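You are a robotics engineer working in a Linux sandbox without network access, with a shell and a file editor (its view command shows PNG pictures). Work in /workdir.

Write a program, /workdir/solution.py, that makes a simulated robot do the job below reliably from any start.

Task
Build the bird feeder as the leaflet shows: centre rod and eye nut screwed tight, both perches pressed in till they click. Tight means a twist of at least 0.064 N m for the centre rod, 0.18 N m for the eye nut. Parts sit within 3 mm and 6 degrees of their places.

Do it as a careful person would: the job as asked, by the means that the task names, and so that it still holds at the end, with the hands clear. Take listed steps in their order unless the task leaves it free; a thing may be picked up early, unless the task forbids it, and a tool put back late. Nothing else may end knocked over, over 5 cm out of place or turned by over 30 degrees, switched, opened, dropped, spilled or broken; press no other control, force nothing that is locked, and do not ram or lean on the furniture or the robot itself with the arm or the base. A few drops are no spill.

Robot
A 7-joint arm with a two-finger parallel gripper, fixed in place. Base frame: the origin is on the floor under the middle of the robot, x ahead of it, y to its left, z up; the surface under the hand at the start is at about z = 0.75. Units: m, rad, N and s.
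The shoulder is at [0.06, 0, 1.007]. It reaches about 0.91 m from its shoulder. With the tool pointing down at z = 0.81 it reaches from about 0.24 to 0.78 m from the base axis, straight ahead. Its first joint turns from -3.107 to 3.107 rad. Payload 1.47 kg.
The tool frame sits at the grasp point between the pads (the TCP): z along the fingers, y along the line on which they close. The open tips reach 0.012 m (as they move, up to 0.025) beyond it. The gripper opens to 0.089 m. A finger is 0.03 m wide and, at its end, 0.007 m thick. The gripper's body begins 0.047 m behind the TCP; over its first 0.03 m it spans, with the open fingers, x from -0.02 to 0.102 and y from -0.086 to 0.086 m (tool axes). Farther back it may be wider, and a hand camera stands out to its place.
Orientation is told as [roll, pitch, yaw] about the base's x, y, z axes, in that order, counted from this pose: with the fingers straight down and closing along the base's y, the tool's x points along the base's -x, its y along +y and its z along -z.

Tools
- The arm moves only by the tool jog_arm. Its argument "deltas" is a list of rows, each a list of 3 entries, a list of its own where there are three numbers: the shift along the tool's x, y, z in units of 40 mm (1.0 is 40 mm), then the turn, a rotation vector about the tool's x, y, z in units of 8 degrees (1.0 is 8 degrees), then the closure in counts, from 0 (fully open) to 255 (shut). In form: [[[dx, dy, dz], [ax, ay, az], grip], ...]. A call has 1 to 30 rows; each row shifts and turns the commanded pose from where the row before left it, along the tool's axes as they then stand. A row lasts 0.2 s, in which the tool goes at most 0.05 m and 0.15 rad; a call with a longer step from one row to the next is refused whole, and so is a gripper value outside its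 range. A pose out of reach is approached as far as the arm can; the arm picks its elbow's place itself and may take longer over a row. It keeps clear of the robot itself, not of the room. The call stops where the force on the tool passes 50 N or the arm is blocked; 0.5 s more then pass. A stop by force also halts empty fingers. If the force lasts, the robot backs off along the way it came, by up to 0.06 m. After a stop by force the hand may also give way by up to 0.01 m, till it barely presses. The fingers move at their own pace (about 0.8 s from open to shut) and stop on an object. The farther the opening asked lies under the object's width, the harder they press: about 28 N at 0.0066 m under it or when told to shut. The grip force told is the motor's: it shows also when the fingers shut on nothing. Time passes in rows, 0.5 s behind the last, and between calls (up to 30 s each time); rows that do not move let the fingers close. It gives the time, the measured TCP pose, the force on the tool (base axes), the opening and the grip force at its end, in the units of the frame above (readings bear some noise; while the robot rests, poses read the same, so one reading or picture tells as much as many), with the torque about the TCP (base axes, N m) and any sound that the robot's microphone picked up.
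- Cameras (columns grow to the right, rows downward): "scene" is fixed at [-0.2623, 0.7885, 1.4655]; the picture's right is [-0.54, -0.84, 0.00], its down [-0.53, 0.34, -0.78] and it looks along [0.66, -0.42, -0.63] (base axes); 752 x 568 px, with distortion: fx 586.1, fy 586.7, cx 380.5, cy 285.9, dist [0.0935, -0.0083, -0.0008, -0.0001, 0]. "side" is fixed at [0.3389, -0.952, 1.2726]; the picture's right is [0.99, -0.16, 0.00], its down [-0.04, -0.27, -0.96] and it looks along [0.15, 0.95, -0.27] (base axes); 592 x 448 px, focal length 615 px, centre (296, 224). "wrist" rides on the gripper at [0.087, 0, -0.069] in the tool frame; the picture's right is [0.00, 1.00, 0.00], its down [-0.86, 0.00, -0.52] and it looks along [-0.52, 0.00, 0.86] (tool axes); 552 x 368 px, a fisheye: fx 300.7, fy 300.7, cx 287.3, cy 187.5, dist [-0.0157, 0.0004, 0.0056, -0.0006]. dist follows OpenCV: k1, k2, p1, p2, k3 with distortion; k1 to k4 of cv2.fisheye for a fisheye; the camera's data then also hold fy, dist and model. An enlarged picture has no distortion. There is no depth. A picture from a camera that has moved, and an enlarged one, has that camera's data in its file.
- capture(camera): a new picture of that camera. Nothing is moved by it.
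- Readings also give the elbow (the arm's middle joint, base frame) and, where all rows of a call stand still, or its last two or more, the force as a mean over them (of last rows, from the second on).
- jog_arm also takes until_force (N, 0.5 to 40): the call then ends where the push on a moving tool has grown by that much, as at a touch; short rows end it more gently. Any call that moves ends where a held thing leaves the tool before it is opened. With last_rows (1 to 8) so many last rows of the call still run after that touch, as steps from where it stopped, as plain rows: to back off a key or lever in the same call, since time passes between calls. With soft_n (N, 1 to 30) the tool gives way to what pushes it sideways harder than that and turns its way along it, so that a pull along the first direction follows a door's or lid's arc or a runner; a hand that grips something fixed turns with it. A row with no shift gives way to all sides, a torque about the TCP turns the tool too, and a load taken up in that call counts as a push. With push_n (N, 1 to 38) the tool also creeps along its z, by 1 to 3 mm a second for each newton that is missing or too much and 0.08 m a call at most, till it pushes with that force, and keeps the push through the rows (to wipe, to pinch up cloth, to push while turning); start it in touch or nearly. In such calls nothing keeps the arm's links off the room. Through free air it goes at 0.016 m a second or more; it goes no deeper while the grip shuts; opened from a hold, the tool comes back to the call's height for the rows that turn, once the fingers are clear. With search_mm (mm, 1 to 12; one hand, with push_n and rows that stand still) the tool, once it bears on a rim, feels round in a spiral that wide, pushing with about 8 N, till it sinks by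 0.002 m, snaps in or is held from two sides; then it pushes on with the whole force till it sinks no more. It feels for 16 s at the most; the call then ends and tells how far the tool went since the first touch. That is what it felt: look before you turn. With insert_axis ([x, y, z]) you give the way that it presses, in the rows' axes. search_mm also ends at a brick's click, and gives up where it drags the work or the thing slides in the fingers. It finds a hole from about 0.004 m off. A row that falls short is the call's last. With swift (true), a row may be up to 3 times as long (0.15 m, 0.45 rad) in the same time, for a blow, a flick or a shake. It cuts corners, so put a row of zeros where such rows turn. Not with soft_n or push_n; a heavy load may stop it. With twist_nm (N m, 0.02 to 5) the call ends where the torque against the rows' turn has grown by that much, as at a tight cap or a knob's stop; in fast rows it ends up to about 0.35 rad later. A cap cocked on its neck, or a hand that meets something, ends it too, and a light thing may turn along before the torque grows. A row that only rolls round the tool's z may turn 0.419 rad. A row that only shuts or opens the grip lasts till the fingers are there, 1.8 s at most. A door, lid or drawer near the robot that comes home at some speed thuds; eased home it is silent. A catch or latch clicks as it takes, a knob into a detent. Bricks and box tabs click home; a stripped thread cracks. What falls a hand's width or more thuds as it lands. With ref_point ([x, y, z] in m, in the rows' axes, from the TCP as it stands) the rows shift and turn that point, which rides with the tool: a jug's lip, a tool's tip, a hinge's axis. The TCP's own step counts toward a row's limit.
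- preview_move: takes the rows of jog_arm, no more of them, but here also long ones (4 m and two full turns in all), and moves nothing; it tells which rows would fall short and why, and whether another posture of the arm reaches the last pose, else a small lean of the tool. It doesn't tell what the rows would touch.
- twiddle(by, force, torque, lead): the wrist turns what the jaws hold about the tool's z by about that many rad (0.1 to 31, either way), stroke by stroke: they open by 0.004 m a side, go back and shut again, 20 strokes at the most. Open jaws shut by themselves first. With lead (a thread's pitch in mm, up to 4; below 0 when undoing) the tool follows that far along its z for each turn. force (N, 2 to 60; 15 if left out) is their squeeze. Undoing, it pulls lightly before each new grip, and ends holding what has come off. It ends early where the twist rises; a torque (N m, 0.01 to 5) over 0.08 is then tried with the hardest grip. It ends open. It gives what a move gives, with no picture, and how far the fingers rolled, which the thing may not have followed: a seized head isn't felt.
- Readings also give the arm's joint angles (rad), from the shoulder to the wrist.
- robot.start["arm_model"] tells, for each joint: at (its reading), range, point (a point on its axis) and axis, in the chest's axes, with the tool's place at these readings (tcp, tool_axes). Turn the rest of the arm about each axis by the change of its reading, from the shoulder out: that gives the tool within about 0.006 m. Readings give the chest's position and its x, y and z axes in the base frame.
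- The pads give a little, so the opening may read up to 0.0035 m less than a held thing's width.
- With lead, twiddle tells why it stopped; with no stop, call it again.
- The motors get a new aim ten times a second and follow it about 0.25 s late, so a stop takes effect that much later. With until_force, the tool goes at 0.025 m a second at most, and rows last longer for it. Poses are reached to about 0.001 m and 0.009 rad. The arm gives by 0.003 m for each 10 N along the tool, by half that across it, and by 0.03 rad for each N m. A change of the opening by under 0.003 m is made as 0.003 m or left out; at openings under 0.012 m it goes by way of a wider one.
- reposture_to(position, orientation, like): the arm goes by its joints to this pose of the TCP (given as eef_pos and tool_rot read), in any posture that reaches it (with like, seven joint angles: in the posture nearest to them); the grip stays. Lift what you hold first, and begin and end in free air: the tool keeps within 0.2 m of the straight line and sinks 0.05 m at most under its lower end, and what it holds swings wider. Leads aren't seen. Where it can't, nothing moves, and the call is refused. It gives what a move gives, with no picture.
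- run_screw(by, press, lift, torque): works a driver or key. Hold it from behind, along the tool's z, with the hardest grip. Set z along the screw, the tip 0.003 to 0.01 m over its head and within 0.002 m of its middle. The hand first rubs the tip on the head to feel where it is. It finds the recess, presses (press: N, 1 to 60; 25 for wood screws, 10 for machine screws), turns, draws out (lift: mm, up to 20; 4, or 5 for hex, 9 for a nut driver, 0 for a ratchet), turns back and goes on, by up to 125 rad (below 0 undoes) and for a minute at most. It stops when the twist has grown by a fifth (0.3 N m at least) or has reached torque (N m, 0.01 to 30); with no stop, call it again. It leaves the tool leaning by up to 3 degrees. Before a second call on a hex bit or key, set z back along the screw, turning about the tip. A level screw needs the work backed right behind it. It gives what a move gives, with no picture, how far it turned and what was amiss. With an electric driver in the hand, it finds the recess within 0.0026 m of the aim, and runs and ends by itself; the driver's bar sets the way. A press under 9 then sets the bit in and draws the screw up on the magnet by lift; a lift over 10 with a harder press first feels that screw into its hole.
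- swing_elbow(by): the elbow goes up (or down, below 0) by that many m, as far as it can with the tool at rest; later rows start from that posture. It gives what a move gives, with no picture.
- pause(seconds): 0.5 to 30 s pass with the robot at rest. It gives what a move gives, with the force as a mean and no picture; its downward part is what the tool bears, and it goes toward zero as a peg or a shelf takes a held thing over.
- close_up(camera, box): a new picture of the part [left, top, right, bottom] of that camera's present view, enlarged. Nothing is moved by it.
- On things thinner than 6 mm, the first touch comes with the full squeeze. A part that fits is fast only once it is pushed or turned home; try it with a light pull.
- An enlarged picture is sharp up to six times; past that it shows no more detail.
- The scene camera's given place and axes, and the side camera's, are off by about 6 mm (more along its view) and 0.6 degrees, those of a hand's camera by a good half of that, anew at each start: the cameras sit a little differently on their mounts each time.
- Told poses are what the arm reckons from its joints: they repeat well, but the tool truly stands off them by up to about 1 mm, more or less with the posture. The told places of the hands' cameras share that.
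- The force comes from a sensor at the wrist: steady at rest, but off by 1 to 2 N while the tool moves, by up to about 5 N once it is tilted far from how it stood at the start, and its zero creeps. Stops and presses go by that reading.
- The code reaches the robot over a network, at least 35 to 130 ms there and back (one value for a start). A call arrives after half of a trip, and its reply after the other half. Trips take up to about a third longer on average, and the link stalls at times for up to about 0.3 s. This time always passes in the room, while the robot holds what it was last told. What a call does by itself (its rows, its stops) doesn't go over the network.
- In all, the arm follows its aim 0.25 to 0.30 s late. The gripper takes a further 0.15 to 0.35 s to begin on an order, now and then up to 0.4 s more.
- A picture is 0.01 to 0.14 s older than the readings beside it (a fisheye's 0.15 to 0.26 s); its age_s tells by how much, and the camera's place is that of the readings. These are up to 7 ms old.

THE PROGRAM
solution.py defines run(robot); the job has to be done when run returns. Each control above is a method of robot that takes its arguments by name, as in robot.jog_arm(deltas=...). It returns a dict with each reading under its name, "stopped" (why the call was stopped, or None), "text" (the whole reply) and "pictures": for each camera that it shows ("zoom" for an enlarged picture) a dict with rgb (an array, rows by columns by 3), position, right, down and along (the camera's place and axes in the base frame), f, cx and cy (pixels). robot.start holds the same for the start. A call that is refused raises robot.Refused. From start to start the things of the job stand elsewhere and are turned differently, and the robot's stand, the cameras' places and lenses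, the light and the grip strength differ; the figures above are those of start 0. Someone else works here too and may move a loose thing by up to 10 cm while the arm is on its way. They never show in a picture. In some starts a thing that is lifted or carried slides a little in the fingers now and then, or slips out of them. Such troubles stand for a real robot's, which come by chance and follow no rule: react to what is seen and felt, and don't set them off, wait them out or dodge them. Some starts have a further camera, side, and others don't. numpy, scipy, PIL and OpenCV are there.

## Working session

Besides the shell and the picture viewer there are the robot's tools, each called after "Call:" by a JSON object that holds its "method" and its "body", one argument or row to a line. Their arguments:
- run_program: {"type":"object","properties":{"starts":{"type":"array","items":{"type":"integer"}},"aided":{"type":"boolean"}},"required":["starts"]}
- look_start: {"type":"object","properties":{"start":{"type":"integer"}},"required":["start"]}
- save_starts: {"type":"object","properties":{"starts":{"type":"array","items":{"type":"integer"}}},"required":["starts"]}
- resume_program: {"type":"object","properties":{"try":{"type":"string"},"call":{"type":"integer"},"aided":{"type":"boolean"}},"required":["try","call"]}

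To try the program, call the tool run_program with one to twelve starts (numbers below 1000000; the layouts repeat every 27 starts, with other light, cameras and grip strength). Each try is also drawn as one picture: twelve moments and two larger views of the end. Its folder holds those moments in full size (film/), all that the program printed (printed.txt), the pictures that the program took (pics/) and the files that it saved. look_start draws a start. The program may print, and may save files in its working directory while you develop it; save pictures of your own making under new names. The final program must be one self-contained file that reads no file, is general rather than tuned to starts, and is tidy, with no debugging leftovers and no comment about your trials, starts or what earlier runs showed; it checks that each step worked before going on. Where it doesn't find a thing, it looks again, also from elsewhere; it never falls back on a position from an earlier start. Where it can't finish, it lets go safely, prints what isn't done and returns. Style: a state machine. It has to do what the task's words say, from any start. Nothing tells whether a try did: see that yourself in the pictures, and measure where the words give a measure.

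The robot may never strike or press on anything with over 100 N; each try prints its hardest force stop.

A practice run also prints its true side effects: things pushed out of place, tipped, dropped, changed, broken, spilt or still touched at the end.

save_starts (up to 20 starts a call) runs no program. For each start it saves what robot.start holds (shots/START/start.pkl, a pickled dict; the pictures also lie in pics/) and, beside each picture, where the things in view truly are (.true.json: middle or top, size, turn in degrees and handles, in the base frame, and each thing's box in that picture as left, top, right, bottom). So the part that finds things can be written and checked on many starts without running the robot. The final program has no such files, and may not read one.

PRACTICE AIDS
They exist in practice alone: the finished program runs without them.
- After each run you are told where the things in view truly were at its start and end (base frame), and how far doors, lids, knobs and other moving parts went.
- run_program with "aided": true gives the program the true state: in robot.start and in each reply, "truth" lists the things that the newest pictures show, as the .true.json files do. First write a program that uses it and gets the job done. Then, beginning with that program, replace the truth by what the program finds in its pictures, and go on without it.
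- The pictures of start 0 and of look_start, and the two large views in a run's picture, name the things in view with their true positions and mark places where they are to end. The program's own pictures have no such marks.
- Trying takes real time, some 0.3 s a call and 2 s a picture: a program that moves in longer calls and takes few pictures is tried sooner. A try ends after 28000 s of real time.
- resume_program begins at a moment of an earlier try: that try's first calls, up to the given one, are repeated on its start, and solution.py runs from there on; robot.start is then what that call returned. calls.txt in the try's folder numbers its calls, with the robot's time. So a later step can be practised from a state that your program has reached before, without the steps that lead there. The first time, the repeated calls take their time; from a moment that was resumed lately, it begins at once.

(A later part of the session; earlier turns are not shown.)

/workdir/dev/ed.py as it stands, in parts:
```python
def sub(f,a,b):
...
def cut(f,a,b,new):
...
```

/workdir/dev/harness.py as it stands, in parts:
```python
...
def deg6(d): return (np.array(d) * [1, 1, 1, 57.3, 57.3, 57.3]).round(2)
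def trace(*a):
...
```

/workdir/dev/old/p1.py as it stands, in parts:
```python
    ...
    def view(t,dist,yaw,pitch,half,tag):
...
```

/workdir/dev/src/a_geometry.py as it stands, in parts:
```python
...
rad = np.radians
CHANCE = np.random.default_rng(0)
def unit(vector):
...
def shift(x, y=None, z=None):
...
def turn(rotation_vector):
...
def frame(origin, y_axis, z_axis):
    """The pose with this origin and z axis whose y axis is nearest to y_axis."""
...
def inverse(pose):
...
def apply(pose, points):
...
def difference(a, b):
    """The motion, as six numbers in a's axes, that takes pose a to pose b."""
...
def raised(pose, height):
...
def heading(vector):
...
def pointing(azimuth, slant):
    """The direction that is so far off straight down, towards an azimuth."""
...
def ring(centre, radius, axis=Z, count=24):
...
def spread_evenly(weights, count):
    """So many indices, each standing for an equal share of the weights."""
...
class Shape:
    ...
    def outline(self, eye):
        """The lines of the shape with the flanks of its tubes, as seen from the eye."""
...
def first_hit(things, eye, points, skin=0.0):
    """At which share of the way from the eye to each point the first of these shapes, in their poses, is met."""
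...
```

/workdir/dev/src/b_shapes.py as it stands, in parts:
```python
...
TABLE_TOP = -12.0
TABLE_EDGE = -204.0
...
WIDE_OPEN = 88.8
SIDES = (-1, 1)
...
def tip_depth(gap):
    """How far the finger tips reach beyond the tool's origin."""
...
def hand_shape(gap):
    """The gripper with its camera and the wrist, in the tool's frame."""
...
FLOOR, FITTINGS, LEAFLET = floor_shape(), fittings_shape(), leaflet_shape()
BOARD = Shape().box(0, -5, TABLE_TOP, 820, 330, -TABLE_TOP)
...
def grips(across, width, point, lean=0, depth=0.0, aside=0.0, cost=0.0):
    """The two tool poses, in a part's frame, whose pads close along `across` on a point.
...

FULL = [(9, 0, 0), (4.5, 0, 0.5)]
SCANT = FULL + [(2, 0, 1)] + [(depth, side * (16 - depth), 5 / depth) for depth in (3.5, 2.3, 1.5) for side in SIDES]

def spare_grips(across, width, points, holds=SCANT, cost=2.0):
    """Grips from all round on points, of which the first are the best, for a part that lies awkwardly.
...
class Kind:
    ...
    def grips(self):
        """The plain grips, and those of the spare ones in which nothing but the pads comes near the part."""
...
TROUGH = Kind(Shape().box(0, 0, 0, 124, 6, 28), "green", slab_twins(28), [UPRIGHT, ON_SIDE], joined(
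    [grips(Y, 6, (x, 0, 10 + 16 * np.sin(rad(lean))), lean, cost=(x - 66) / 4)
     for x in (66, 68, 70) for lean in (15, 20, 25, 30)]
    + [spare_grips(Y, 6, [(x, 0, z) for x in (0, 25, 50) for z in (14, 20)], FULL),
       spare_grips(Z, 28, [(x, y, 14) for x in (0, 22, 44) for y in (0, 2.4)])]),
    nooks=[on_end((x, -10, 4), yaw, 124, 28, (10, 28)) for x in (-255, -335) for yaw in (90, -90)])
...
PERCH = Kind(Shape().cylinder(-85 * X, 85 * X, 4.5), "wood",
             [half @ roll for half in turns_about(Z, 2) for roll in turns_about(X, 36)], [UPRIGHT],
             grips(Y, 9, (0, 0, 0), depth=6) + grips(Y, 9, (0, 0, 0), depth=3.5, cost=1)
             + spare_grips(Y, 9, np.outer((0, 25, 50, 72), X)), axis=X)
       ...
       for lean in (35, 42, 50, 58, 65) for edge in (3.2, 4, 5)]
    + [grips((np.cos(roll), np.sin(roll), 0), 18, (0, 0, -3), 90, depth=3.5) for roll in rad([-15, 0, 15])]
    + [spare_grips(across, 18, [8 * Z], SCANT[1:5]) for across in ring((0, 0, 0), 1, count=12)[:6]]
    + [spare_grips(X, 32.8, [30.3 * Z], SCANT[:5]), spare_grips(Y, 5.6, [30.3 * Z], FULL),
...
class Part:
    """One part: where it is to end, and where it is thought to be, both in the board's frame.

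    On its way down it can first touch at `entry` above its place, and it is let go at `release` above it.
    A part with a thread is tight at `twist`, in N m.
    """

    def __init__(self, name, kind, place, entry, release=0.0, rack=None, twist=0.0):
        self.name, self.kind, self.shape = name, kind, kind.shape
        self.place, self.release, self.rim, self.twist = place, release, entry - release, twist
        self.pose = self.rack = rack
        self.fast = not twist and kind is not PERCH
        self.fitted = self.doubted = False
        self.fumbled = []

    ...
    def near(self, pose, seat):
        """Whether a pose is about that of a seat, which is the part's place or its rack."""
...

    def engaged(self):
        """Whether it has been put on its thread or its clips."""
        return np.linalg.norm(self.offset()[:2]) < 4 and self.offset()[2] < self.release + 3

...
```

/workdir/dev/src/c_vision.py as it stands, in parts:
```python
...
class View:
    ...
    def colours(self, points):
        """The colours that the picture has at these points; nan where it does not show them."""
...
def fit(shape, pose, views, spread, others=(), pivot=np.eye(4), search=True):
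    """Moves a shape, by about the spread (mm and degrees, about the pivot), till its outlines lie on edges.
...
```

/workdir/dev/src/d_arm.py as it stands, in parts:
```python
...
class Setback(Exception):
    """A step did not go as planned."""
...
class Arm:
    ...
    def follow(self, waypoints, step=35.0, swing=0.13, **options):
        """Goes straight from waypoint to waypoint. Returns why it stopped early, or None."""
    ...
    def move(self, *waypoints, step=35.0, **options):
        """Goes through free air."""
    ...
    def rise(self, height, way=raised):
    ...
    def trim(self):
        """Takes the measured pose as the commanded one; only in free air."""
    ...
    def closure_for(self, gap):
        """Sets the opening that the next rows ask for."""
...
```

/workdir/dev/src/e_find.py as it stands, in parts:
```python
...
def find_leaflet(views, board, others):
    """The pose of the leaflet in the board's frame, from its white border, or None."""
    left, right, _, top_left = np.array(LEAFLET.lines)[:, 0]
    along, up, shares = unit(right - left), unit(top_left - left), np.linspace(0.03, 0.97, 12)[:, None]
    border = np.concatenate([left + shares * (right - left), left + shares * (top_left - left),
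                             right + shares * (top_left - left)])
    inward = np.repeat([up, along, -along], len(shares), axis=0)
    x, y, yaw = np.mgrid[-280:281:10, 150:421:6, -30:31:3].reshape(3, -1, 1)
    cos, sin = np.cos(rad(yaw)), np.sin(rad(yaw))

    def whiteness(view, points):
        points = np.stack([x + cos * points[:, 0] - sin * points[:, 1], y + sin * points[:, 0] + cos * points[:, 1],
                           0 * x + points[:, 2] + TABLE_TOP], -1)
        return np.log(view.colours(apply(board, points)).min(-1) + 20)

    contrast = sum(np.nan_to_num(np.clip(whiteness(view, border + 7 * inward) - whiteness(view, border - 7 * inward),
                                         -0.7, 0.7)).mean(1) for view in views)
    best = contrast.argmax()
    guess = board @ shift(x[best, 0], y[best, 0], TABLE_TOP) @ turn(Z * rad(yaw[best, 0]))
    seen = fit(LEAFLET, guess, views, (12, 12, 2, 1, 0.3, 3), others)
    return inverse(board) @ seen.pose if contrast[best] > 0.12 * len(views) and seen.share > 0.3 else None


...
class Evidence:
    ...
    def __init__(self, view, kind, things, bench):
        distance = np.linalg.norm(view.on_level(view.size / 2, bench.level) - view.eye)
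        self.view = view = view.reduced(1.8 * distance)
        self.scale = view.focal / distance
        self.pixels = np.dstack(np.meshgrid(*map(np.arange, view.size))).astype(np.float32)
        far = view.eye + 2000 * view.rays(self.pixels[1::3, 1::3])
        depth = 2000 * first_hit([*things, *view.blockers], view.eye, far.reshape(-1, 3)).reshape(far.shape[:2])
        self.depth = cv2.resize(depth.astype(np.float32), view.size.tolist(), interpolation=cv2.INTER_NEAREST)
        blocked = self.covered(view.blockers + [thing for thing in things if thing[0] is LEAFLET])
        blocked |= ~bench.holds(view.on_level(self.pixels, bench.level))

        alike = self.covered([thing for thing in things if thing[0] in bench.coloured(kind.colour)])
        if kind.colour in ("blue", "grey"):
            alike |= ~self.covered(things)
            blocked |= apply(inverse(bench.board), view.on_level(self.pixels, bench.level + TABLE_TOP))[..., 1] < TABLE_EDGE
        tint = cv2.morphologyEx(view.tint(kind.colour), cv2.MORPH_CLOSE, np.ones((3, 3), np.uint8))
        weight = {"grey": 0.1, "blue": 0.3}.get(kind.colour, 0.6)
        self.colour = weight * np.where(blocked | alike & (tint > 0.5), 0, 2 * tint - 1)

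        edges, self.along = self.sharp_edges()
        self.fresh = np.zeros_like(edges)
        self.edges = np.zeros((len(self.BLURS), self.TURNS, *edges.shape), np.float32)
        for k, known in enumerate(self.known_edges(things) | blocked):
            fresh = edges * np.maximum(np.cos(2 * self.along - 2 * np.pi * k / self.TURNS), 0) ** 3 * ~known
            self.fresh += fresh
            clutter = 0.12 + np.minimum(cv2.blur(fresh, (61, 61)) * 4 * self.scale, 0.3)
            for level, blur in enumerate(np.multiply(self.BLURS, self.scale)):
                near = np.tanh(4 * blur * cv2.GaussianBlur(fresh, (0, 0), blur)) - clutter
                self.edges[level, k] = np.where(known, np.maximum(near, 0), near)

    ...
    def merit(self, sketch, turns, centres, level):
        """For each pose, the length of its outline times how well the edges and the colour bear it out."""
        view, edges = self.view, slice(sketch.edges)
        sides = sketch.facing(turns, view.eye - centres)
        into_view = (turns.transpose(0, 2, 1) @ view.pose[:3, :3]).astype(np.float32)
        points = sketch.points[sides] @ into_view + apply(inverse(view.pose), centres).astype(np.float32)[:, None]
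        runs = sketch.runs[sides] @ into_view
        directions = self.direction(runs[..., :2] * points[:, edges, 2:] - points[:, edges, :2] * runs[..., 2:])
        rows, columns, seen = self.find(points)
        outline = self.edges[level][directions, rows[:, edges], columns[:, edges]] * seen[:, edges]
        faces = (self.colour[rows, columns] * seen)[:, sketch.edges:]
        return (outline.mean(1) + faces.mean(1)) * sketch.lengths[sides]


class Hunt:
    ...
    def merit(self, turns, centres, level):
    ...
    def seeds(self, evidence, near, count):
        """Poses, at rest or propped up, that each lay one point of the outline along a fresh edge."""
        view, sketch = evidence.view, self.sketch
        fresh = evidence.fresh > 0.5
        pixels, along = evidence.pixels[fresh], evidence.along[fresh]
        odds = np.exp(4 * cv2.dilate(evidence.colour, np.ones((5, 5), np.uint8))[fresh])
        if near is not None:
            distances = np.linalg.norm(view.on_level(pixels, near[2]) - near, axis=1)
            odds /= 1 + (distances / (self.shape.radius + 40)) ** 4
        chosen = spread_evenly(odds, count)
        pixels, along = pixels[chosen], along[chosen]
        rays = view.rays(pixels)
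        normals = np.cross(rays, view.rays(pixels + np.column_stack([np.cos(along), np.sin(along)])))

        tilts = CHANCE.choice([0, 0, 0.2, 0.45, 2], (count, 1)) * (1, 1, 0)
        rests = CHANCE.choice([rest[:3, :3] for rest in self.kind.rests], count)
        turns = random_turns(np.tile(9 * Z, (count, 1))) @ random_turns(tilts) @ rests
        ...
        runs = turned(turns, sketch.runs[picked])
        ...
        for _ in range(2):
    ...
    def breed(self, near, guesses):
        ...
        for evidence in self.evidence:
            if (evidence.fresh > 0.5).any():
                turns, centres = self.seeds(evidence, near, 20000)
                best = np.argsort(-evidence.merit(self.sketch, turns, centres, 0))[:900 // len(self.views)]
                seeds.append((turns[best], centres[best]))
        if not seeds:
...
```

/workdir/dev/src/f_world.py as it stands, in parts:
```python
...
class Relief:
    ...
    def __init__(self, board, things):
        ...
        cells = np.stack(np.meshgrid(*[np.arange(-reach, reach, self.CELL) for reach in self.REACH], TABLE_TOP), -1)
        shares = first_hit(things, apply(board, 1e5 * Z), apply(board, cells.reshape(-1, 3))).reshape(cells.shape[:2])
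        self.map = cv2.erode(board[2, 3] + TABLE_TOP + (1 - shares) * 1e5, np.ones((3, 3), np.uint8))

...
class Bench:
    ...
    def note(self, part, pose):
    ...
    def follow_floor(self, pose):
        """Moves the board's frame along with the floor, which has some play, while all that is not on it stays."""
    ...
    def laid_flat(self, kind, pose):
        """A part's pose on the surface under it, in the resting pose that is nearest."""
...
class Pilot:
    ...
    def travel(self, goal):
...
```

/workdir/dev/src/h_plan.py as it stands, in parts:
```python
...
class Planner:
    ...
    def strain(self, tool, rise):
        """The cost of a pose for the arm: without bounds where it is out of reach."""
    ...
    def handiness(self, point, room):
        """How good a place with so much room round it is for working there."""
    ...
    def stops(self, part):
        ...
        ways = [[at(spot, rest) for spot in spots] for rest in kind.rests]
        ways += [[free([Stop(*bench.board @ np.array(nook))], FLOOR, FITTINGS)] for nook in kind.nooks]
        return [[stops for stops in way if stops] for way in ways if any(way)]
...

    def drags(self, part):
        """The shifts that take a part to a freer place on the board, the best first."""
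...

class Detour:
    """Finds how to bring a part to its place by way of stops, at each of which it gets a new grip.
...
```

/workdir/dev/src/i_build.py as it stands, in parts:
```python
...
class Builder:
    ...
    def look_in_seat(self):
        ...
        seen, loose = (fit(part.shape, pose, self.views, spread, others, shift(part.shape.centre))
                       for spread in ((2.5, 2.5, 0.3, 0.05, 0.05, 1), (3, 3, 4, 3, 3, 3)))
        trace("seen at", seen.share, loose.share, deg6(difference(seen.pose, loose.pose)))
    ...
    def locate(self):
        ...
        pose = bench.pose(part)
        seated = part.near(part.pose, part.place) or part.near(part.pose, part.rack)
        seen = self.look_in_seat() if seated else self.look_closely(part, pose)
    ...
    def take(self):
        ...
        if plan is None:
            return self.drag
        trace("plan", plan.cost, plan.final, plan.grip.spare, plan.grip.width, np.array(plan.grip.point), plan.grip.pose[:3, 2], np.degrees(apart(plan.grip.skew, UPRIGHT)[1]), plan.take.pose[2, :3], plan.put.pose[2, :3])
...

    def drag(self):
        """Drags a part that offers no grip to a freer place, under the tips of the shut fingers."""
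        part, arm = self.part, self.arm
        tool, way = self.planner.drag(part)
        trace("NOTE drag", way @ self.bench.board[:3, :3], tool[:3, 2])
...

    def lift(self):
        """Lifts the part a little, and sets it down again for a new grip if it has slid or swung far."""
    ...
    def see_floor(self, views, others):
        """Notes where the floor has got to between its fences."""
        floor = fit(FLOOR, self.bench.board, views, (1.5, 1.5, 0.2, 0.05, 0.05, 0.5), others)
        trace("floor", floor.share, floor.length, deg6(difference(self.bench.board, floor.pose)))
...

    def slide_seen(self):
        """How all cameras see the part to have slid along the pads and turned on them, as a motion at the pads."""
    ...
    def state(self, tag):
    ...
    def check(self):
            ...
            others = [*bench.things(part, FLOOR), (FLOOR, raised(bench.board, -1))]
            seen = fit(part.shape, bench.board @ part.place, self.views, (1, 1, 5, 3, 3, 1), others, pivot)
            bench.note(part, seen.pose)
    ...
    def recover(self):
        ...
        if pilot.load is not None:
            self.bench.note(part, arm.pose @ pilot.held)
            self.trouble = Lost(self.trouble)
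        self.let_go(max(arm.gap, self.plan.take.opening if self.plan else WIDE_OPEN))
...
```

```bash
cd /workdir/dev; cat > /tmp/e1.py <<'EOF'
from ed import *
# memory
sub('src/e_find.py',"*edges.shape), np.float32)","*edges.shape), np.float16)")
sub('src/e_find.py',"return (outline.mean(1) + faces.mean(1))","return (outline.mean(1, dtype=float) + faces.mean(1))")
sub('src/e_find.py',"""            if (evidence.fresh > 0.5).any():
                turns, centres = self.seeds(evidence, near, 20000)
                best = np.argsort(-evidence.merit(self.sketch, turns, centres, 0))[:900 // len(self.views)]
""","""            for _ in range(6 * evidence.fresh.any()):
                turns, centres = self.seeds(evidence, near, 3300)
                best = np.argsort(-evidence.merit(self.sketch, turns, centres, 0))[:150 // len(self.views)]
""")
sub('src/e_find.py',"""        fresh = evidence.fresh > 0.5
        pixels, along = evidence.pixels[fresh], evidence.along[fresh]
""","""        fresh = evidence.fresh
        pixels, along = evidence.pixels[fresh], evidence.along[fresh]
""")
sub('src/e_find.py',"chosen = spread_evenly(odds, count)","chosen = CHANCE.choice(len(odds), count, p=odds.astype(float) / odds.sum(dtype=float))")
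sub('src/e_find.py',"""        self.fresh = np.zeros_like(edges)
""","""        self.fresh = np.zeros(edges.shape, bool)
""")
sub('src/e_find.py',"""            self.fresh += fresh
""","""            self.fresh |= fresh > 0.4
""")
sub('src/e_find.py',"""    contrast = sum(np.nan_to_num(np.clip(whiteness(view, border + 7 * inward) - whiteness(view, border - 7 * inward),
                                         -0.7, 0.7)).mean(1) for view in views)
    best = contrast.argmax()
    guess = board @ shift(x[best, 0], y[best, 0], TABLE_TOP) @ turn(Z * rad(yaw[best, 0]))
    seen = fit(LEAFLET, guess, views, (12, 12, 2, 1, 0.3, 3), others)
    return inverse(board) @ seen.pose if contrast[best] > 0.12 * len(views) and seen.share > 0.3 else None
""","""    def contrast(view, pose):
        inner, outer = (np.log(view.colours(apply(board, feet[:, None] + apply(pose, border + step * inward))).min(-1) + 20)
                        for step in (7, -7))
        return np.nan_to_num(np.clip(inner - outer, -0.7, 0.7)).mean(1)

    poses = [turn(Z * yaw) for yaw in rad(range(-30, 31, 3))]
    contrasts = np.array([np.mean([contrast(view, pose) for view in views], axis=0) for pose in poses])
    pose, foot = np.unravel_index(contrasts.argmax(), contrasts.shape)
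    seen = fit(LEAFLET, board @ shift(feet[foot]) @ poses[pose], views, (12, 12, 2, 1, 0.3, 3), others)
    return inverse(board) @ seen.pose if contrasts.max() > 0.12 and seen.share > 0.3 else None
""")
cut('src/e_find.py',"    x, y, yaw = np.mgrid[-280:281:10","    def contrast(view, pose):","""    feet = np.mgrid[-280:281:10, 150:421:6, TABLE_TOP:TABLE_TOP + 1].reshape(3, -1).T

""")
sub('src/f_world.py',"""        shares = first_hit(things, apply(board, 1e5 * Z), apply(board, cells.reshape(-1, 3))).reshape(cells.shape[:2])
""","""        shares = first_hit(things, apply(board, 1e5 * Z), apply(board, cells.reshape(-1, 3))).reshape(cells.shape[:2])
""")
# trough tilt
sub('src/i_build.py',"""                       for spread in ((2.5, 2.5, 0.3, 0.05, 0.05, 1), (3, 3, 4, 3, 3, 3)))""","""                       for spread in ((2.5, 2.5, 0.3, 0.05, 0.05, 1), (3, 3, 4, part.sway, 3, 3)))""")
sub('src/i_build.py',"(1, 1, 5, 3, 3, 1), others, pivot)","(1, 1, 5, part.sway, 3, 1), others, pivot)")
sub('src/b_shapes.py',"""        self.fast = not twist and kind is not PERCH
""","""        self.fast = not twist and kind is not PERCH
        self.sway = 0.1 if kind is TROUGH else 3.0
""")
sub('src/b_shapes.py',"""    A part with a thread is tight at `twist`, in N m.
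""","""    A part with a thread is tight at `twist`, in N m. In a seat it can tilt by about `sway` degrees round its x.
""")
# nooks, grips
sub('src/h_plan.py',"np.array(nook))], FLOOR, FITTINGS)]","np.array(nook))], BOARD, FLOOR, FITTINGS)]")
sub('src/b_shapes.py',"""FULL = [(9, 0, 0), (4.5, 0, 0.5)]
SCANT = FULL + [(2, 0, 1)] + [(depth, side * (16 - depth), 5 / depth) for depth in (3.5, 2.3, 1.5) for side in SIDES]""",
"""FULL = [(9, 0, 0), (4.5, 0, 1)]
SCANT = FULL + [(2, 0, 3)] + [(depth, side * (16 - depth), 8 / depth) for depth in (3.5, 2.3, 1.5) for side in SIDES]""")
sub('src/b_shapes.py',"""    + [grips((np.cos(roll), np.sin(roll), 0), 18, (0, 0, -3), 90, depth=3.5) for roll in rad([-15, 0, 15])]
    + [spare_grips(across, 18, [8 * Z], SCANT[1:5]) for across""","""    + [grips((np.cos(roll), np.sin(roll), 0), 18, (0, 0, -3), 90, depth=depth, cost=7 - depth)
       for roll in rad([-15, 0, 15]) for depth in (7, 4)]
    + [spare_grips(across, 18, [8 * Z], [(7, 0, 0), *SCANT[1:5]]) for across""")
# shove
cut('src/h_plan.py',"    def drags(self, part):","class Detour:",'''    def behind(self, part, direction):
        """A pose of the shut fingers, as low as can be, from which they can push a part in a direction; or None."""
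        bench, hand, thing = self.bench, hand_shape(0), (part.shape, self.bench.pose(part))
        centre, corners = apply(thing[1], part.shape.centre), apply(thing[1], part.shape.corners)
        for height, lean, side in itertools.product(np.arange(corners[:, 2].min() + 1, corners[:, 2].max(), 4),
                                                    rad([0, 20, -20]), SIDES):
            tool = frame((*centre[:2], height + 7 * abs(lean)), side * direction, pointing(heading(direction), lean))
            tools = [shift(-back * direction) @ tool @ shift(-tip_depth(0) * Z)
                     for back in np.arange(part.shape.radius + 20, 0, -3)]
            touch = next((k for k, tool in enumerate(tools) if bench.room(hand, tool, [thing], 1, False) < -0.5), 0)
            if touch > 2 and self.strain(tools[touch - 3], 30) < 3 and all(
                    bench.room(hand, raised(tools[touch - 3], rise), bench.things(), 0.5) >= 0.5 for rise in (0, 12, 30)):
                return tools[touch - 3]
        return None

    def shove(self, part):
        """Where to put the shut fingers beside a part, and the shift with which they push it to a freer place."""
        bench, shape, pose = self.bench, part.shape, self.bench.pose(part)
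        centre, things = apply(pose, shape.centre), bench.things(part)
        start, rated = bench.room(shape, raised(pose, 1.5), things, 1.0), []
        for direction in ring((0, 0, 0), 1, count=24):
            tool = self.behind(part, direction)
            for way in np.outer(range(12, 121 * (tool is not None), 12), direction):
                ground = bench.ground(centre + way)
                if (bench.room(shape, shift(way + 1.5 * Z) @ pose, things, 1.0) < start - 1
                        or bench.room(hand_shape(0), shift(way + 7 * direction) @ tool, things, 0.4) < 0.4
                        or ground < min(bench.level, bench.ground(centre))):
                    break
                flat = bench.laid_flat(part.kind, shift(way) @ pose)
                under = [BOARD] * int(ground >= bench.level) + [FLOOR] * int(ground > bench.level)
                overhang = TABLE_EDGE + 70 - apply(inverse(bench.board) @ flat, shape.corners)[:, 1].min()
                room = bench.room(shape, flat, bench.things(part, *under), 30.0, table=False) - max(overhang, 0) / 2
                rating = self.handiness(centre + way, 4 * room) - abs(np.linalg.norm(way) - 40) / 8
                rated.append((rating + 3 * CHANCE.normal(), tool, way + 7 * direction))
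        if not rated:
            raise Setback("the fingers can't get at it")
        return max(rated, key=lambda item: item[0])[1:]


''')
cut('src/i_build.py',"    def drag(self):","    def lift(self):",'''    def shove(self):
        """Pushes a part that offers no grip to a freer place, with the shut fingers."""
        part, arm = self.part, self.arm
        if part.seated():
            raise Setback("the fingers can't get at it")
        tool, way = self.planner.shove(part)
        trace("NOTE shove", way @ self.bench.board[:3, :3], tool[:3, 2], apply(inverse(self.bench.board) @ tool, tip_depth(0) * Z))
        arm.closure_for(0)
        self.pilot.travel(raised(tool, 30))
        arm.trim()
        if arm.follow([raised(tool, 6), raised(tool, -1.5)], step=2, until_force=2):
            if (arm.pose - tool)[2, 3] > 2.5:
                raise Setback("the fingers met something")
            arm.move(raised(arm.aim, 0.6))
        arm.follow([shift(way) @ arm.aim], step=4, until_force=6)
        self.state("shoved") if self.pilot.held is not None and False else trace("shoved", arm.force, arm.reply["stopped"])
        back = shift(-6 * unit(way)) @ arm.aim
        self.bench.note(part, shift((back - tool)[:3, 3] * (1, 1, 0)) @ self.bench.pose(part))
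        arm.move(back)
        arm.rise(30)
        arm.closure_for(WIDE_OPEN)
        return self.locate

''')
sub('src/i_build.py','''        self.state("shoved") if self.pilot.held is not None and False else trace(''','''        trace(''')
sub('src/i_build.py',"return self.drag","return self.shove")
sub('src/i_build.py',"seated = part.near(part.pose, part.place) or part.near(part.pose, part.rack)","seated = part.seated()")
sub('src/b_shapes.py',"""    def engaged(self):
""","""    def seated(self):
        return self.near(self.pose, self.place) or self.near(self.pose, self.rack)

    def engaged(self):
""")
sub('src/i_build.py',"            self.bench.note(part, arm.pose @ pilot.held)\n            self.trouble","            self.bench.note(part, self.bench.laid_flat(part.kind, arm.pose @ pilot.held))\n            self.trouble")
cut('src/i_build.py',"        floor = fit(FLOOR, self.bench.board, views, (1.5","    def slide_seen(self):",'''        for spread in ((1.5, 1.5, 0.2, 0.05, 0.05, 0.5), (8, 8, 5, 2, 2, 2)):
            floor = fit(FLOOR, self.bench.board, views, spread, others)
            trace("floor", floor.share, floor.length, deg6(difference(self.bench.board, floor.pose)))
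            if floor.share > 0.72 and floor.length > 50:
                return self.bench.follow_floor(floor.pose)

''')
EOF
PYTHONPATH=. python /tmp/e1.py; sed -i 's/^Bench.drift = .*/&; Part.sway = 3.0/' harness.py; sed -i 's/planner.drag/planner.shove/' t23.py t28.py; python t29.py | tail -9; python t25.py; grep -h "^    floor" /workdir/runs/026*/trace.txt | awk '{print int($2*20)/20, ($3>50)}' | sort | uniq -c
```

```text
sketch 3 114 505
relief 3 24 505
hunt 115 142 505
seeds 115 267 507
merit 115 237 507
finds 115 141 507
leaflet 3 115 507
floor 3 28 507
plan 5 64 507
[[   0.69   -0.04   -0.72 -254.5 ]
 [   0.72    0.04    0.69 -130.24]
 [  -0.     -1.      0.05    2.83]
 [   0.      0.      0.      1.  ]]
[[6, 6, 3, 3, 4], [6, 6, 2, 2, 2], [1], [1], [1], [1]]
2850 2358
flat ok 228 here 180
 nook [-265.77  -24.     65.06] ease 117 concrete 67 direct after True 6
      [ 0  0 14] [0.87 0.5  0.  ] 7.333333333333333 [4, 4, 1, 1, 2]
      [ 0  0 14] [0.5  0.87 0.  ] 7.333333333333333 [6, 6, 2, 2, 2]
      [ 0  0 14] [0.5  0.87 0.  ] 7.333333333333333 [6, 6, 1, 2, 2]
 nook [-244.23    4.     65.06] ease 117 concrete 35 direct after False 0
      [ 0  0 14] [0.87 0.5  0.  ] 7.333333333333333 [4, 4, 1, 1, 2]
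      [ 0  0 14] [-0.87  0.5   0.  ] 7.333333333333333 [4, 4, 1, 1, 2]
      [ 0  0 14] [-0.87 -0.5   0.  ] 7.333333333333333 [4, 4, 1, 1, 2]
 nook [-345.77  -24.     65.06] ease 117 concrete 85 direct after True 6
      [ 0  0 14] [0.87 0.5  0.  ] 7.333333333333333 [4, 4, 1, 1, 2]
      [ 0  0 14] [0.5  0.87 0.  ] 7.333333333333333 [6, 6, 2, 2, 2]
      [ 0  0 14] [0.5  0.87 0.  ] 7.333333333333333 [6, 6, 1, 2, 2]
 nook [-324.23    4.     65.06] ease 117 concrete 32 direct after False 0
      [ 0  0 14] [0.87 0.5  0.  ] 7.333333333333333 [4, 4, 1, 1, 2]
      [ 0  0 14] [-0.87  0.5   0.  ] 7.333333333333333 [4, 4, 1, 1, 2]
      [ 0  0 14] [-0.87 -0.5   0.  ] 7.333333333333333 [4, 4, 1, 1, 2]
      1 0.5 1
      2 0.55 1
      4 0.6 1
      6 0.65 1
      4 0.7 1
      2 0.75 1
      3 0.8 1
     13 0.85 1
      2 0.9 0
    113 0.9 1
      1 0.95 0
     92 0.95 1
```

```bash
cd /workdir/dev; ls; wc -l src/*; df -h /workdir | tail -1; free -m; cat mk.py
```

```text
core.py
data.py
ed.py
harness.py
hunt2.py
mk.py
mont.py
ms.py
old
probe_survey.py
rp.py
sb.py
sh.py
slides.py
src
t1.py
t10.py
t11.py
t12.py
t13.py
t14.py
t15.py
t16.py
t17.py
t2.py
t20.py
t21.py
t22.py
t23.py
t24.py
t25.py
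t26.py
t27.py
t28.py
t29.py
t3.py
t30.py
t4.py
t5.py
t6.py
t7.py
t8.py
t9.py
x0.py
x1.py
x2.py
x3.py
x4.py
   298 src/a_geometry.py
   342 src/b_shapes.py
   224 src/c_vision.py
   223 src/d_arm.py
   300 src/e_find.py
   158 src/f_world.py
   131 src/g_eyes.py
   267 src/h_plan.py
   652 src/i_build.py
  2595 total
/dev/vda        252G   21G   61G  25% /
               total        used        free      shared  buff/cache   available
Mem:            3984         356        3442          13         425        3628
Swap:              0           0           0
#!/usr/bin/env python
"""mk.py [--resume run:call[:state]] [--stop expr] [--start state] [extra.py ...] -> dev solution.py"""
import argparse,glob,base64,py_compile
ap=argparse.ArgumentParser(); ap.add_argument('--resume'); ap.add_argument('--stop',default=''); ap.add_argument('--start',default=''); ap.add_argument('extra',nargs='*'); a=ap.parse_args()
s=''.join(open(f).read() for f in sorted(glob.glob('/workdir/dev/src/*.py')))+open('/workdir/dev/harness.py').read()+''.join(open(f).read() for f in a.extra)
r=''
if a.resume:
    run,call,*st=a.resume.split(':'); f=sorted(glob.glob(f'/workdir/runs/{run}/ck_{int(call):04d}_{st[0] if st else "*"}.bin')); print(f); r=base64.b64encode(open(f[0],'rb').read()).decode()
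open('/workdir/solution.py','w').write(s+f'\nSTOP={a.stop!r}\nSTART={a.start!r}\nRESUME={r!r}\n'); py_compile.compile('/workdir/solution.py',doraise=True)
```

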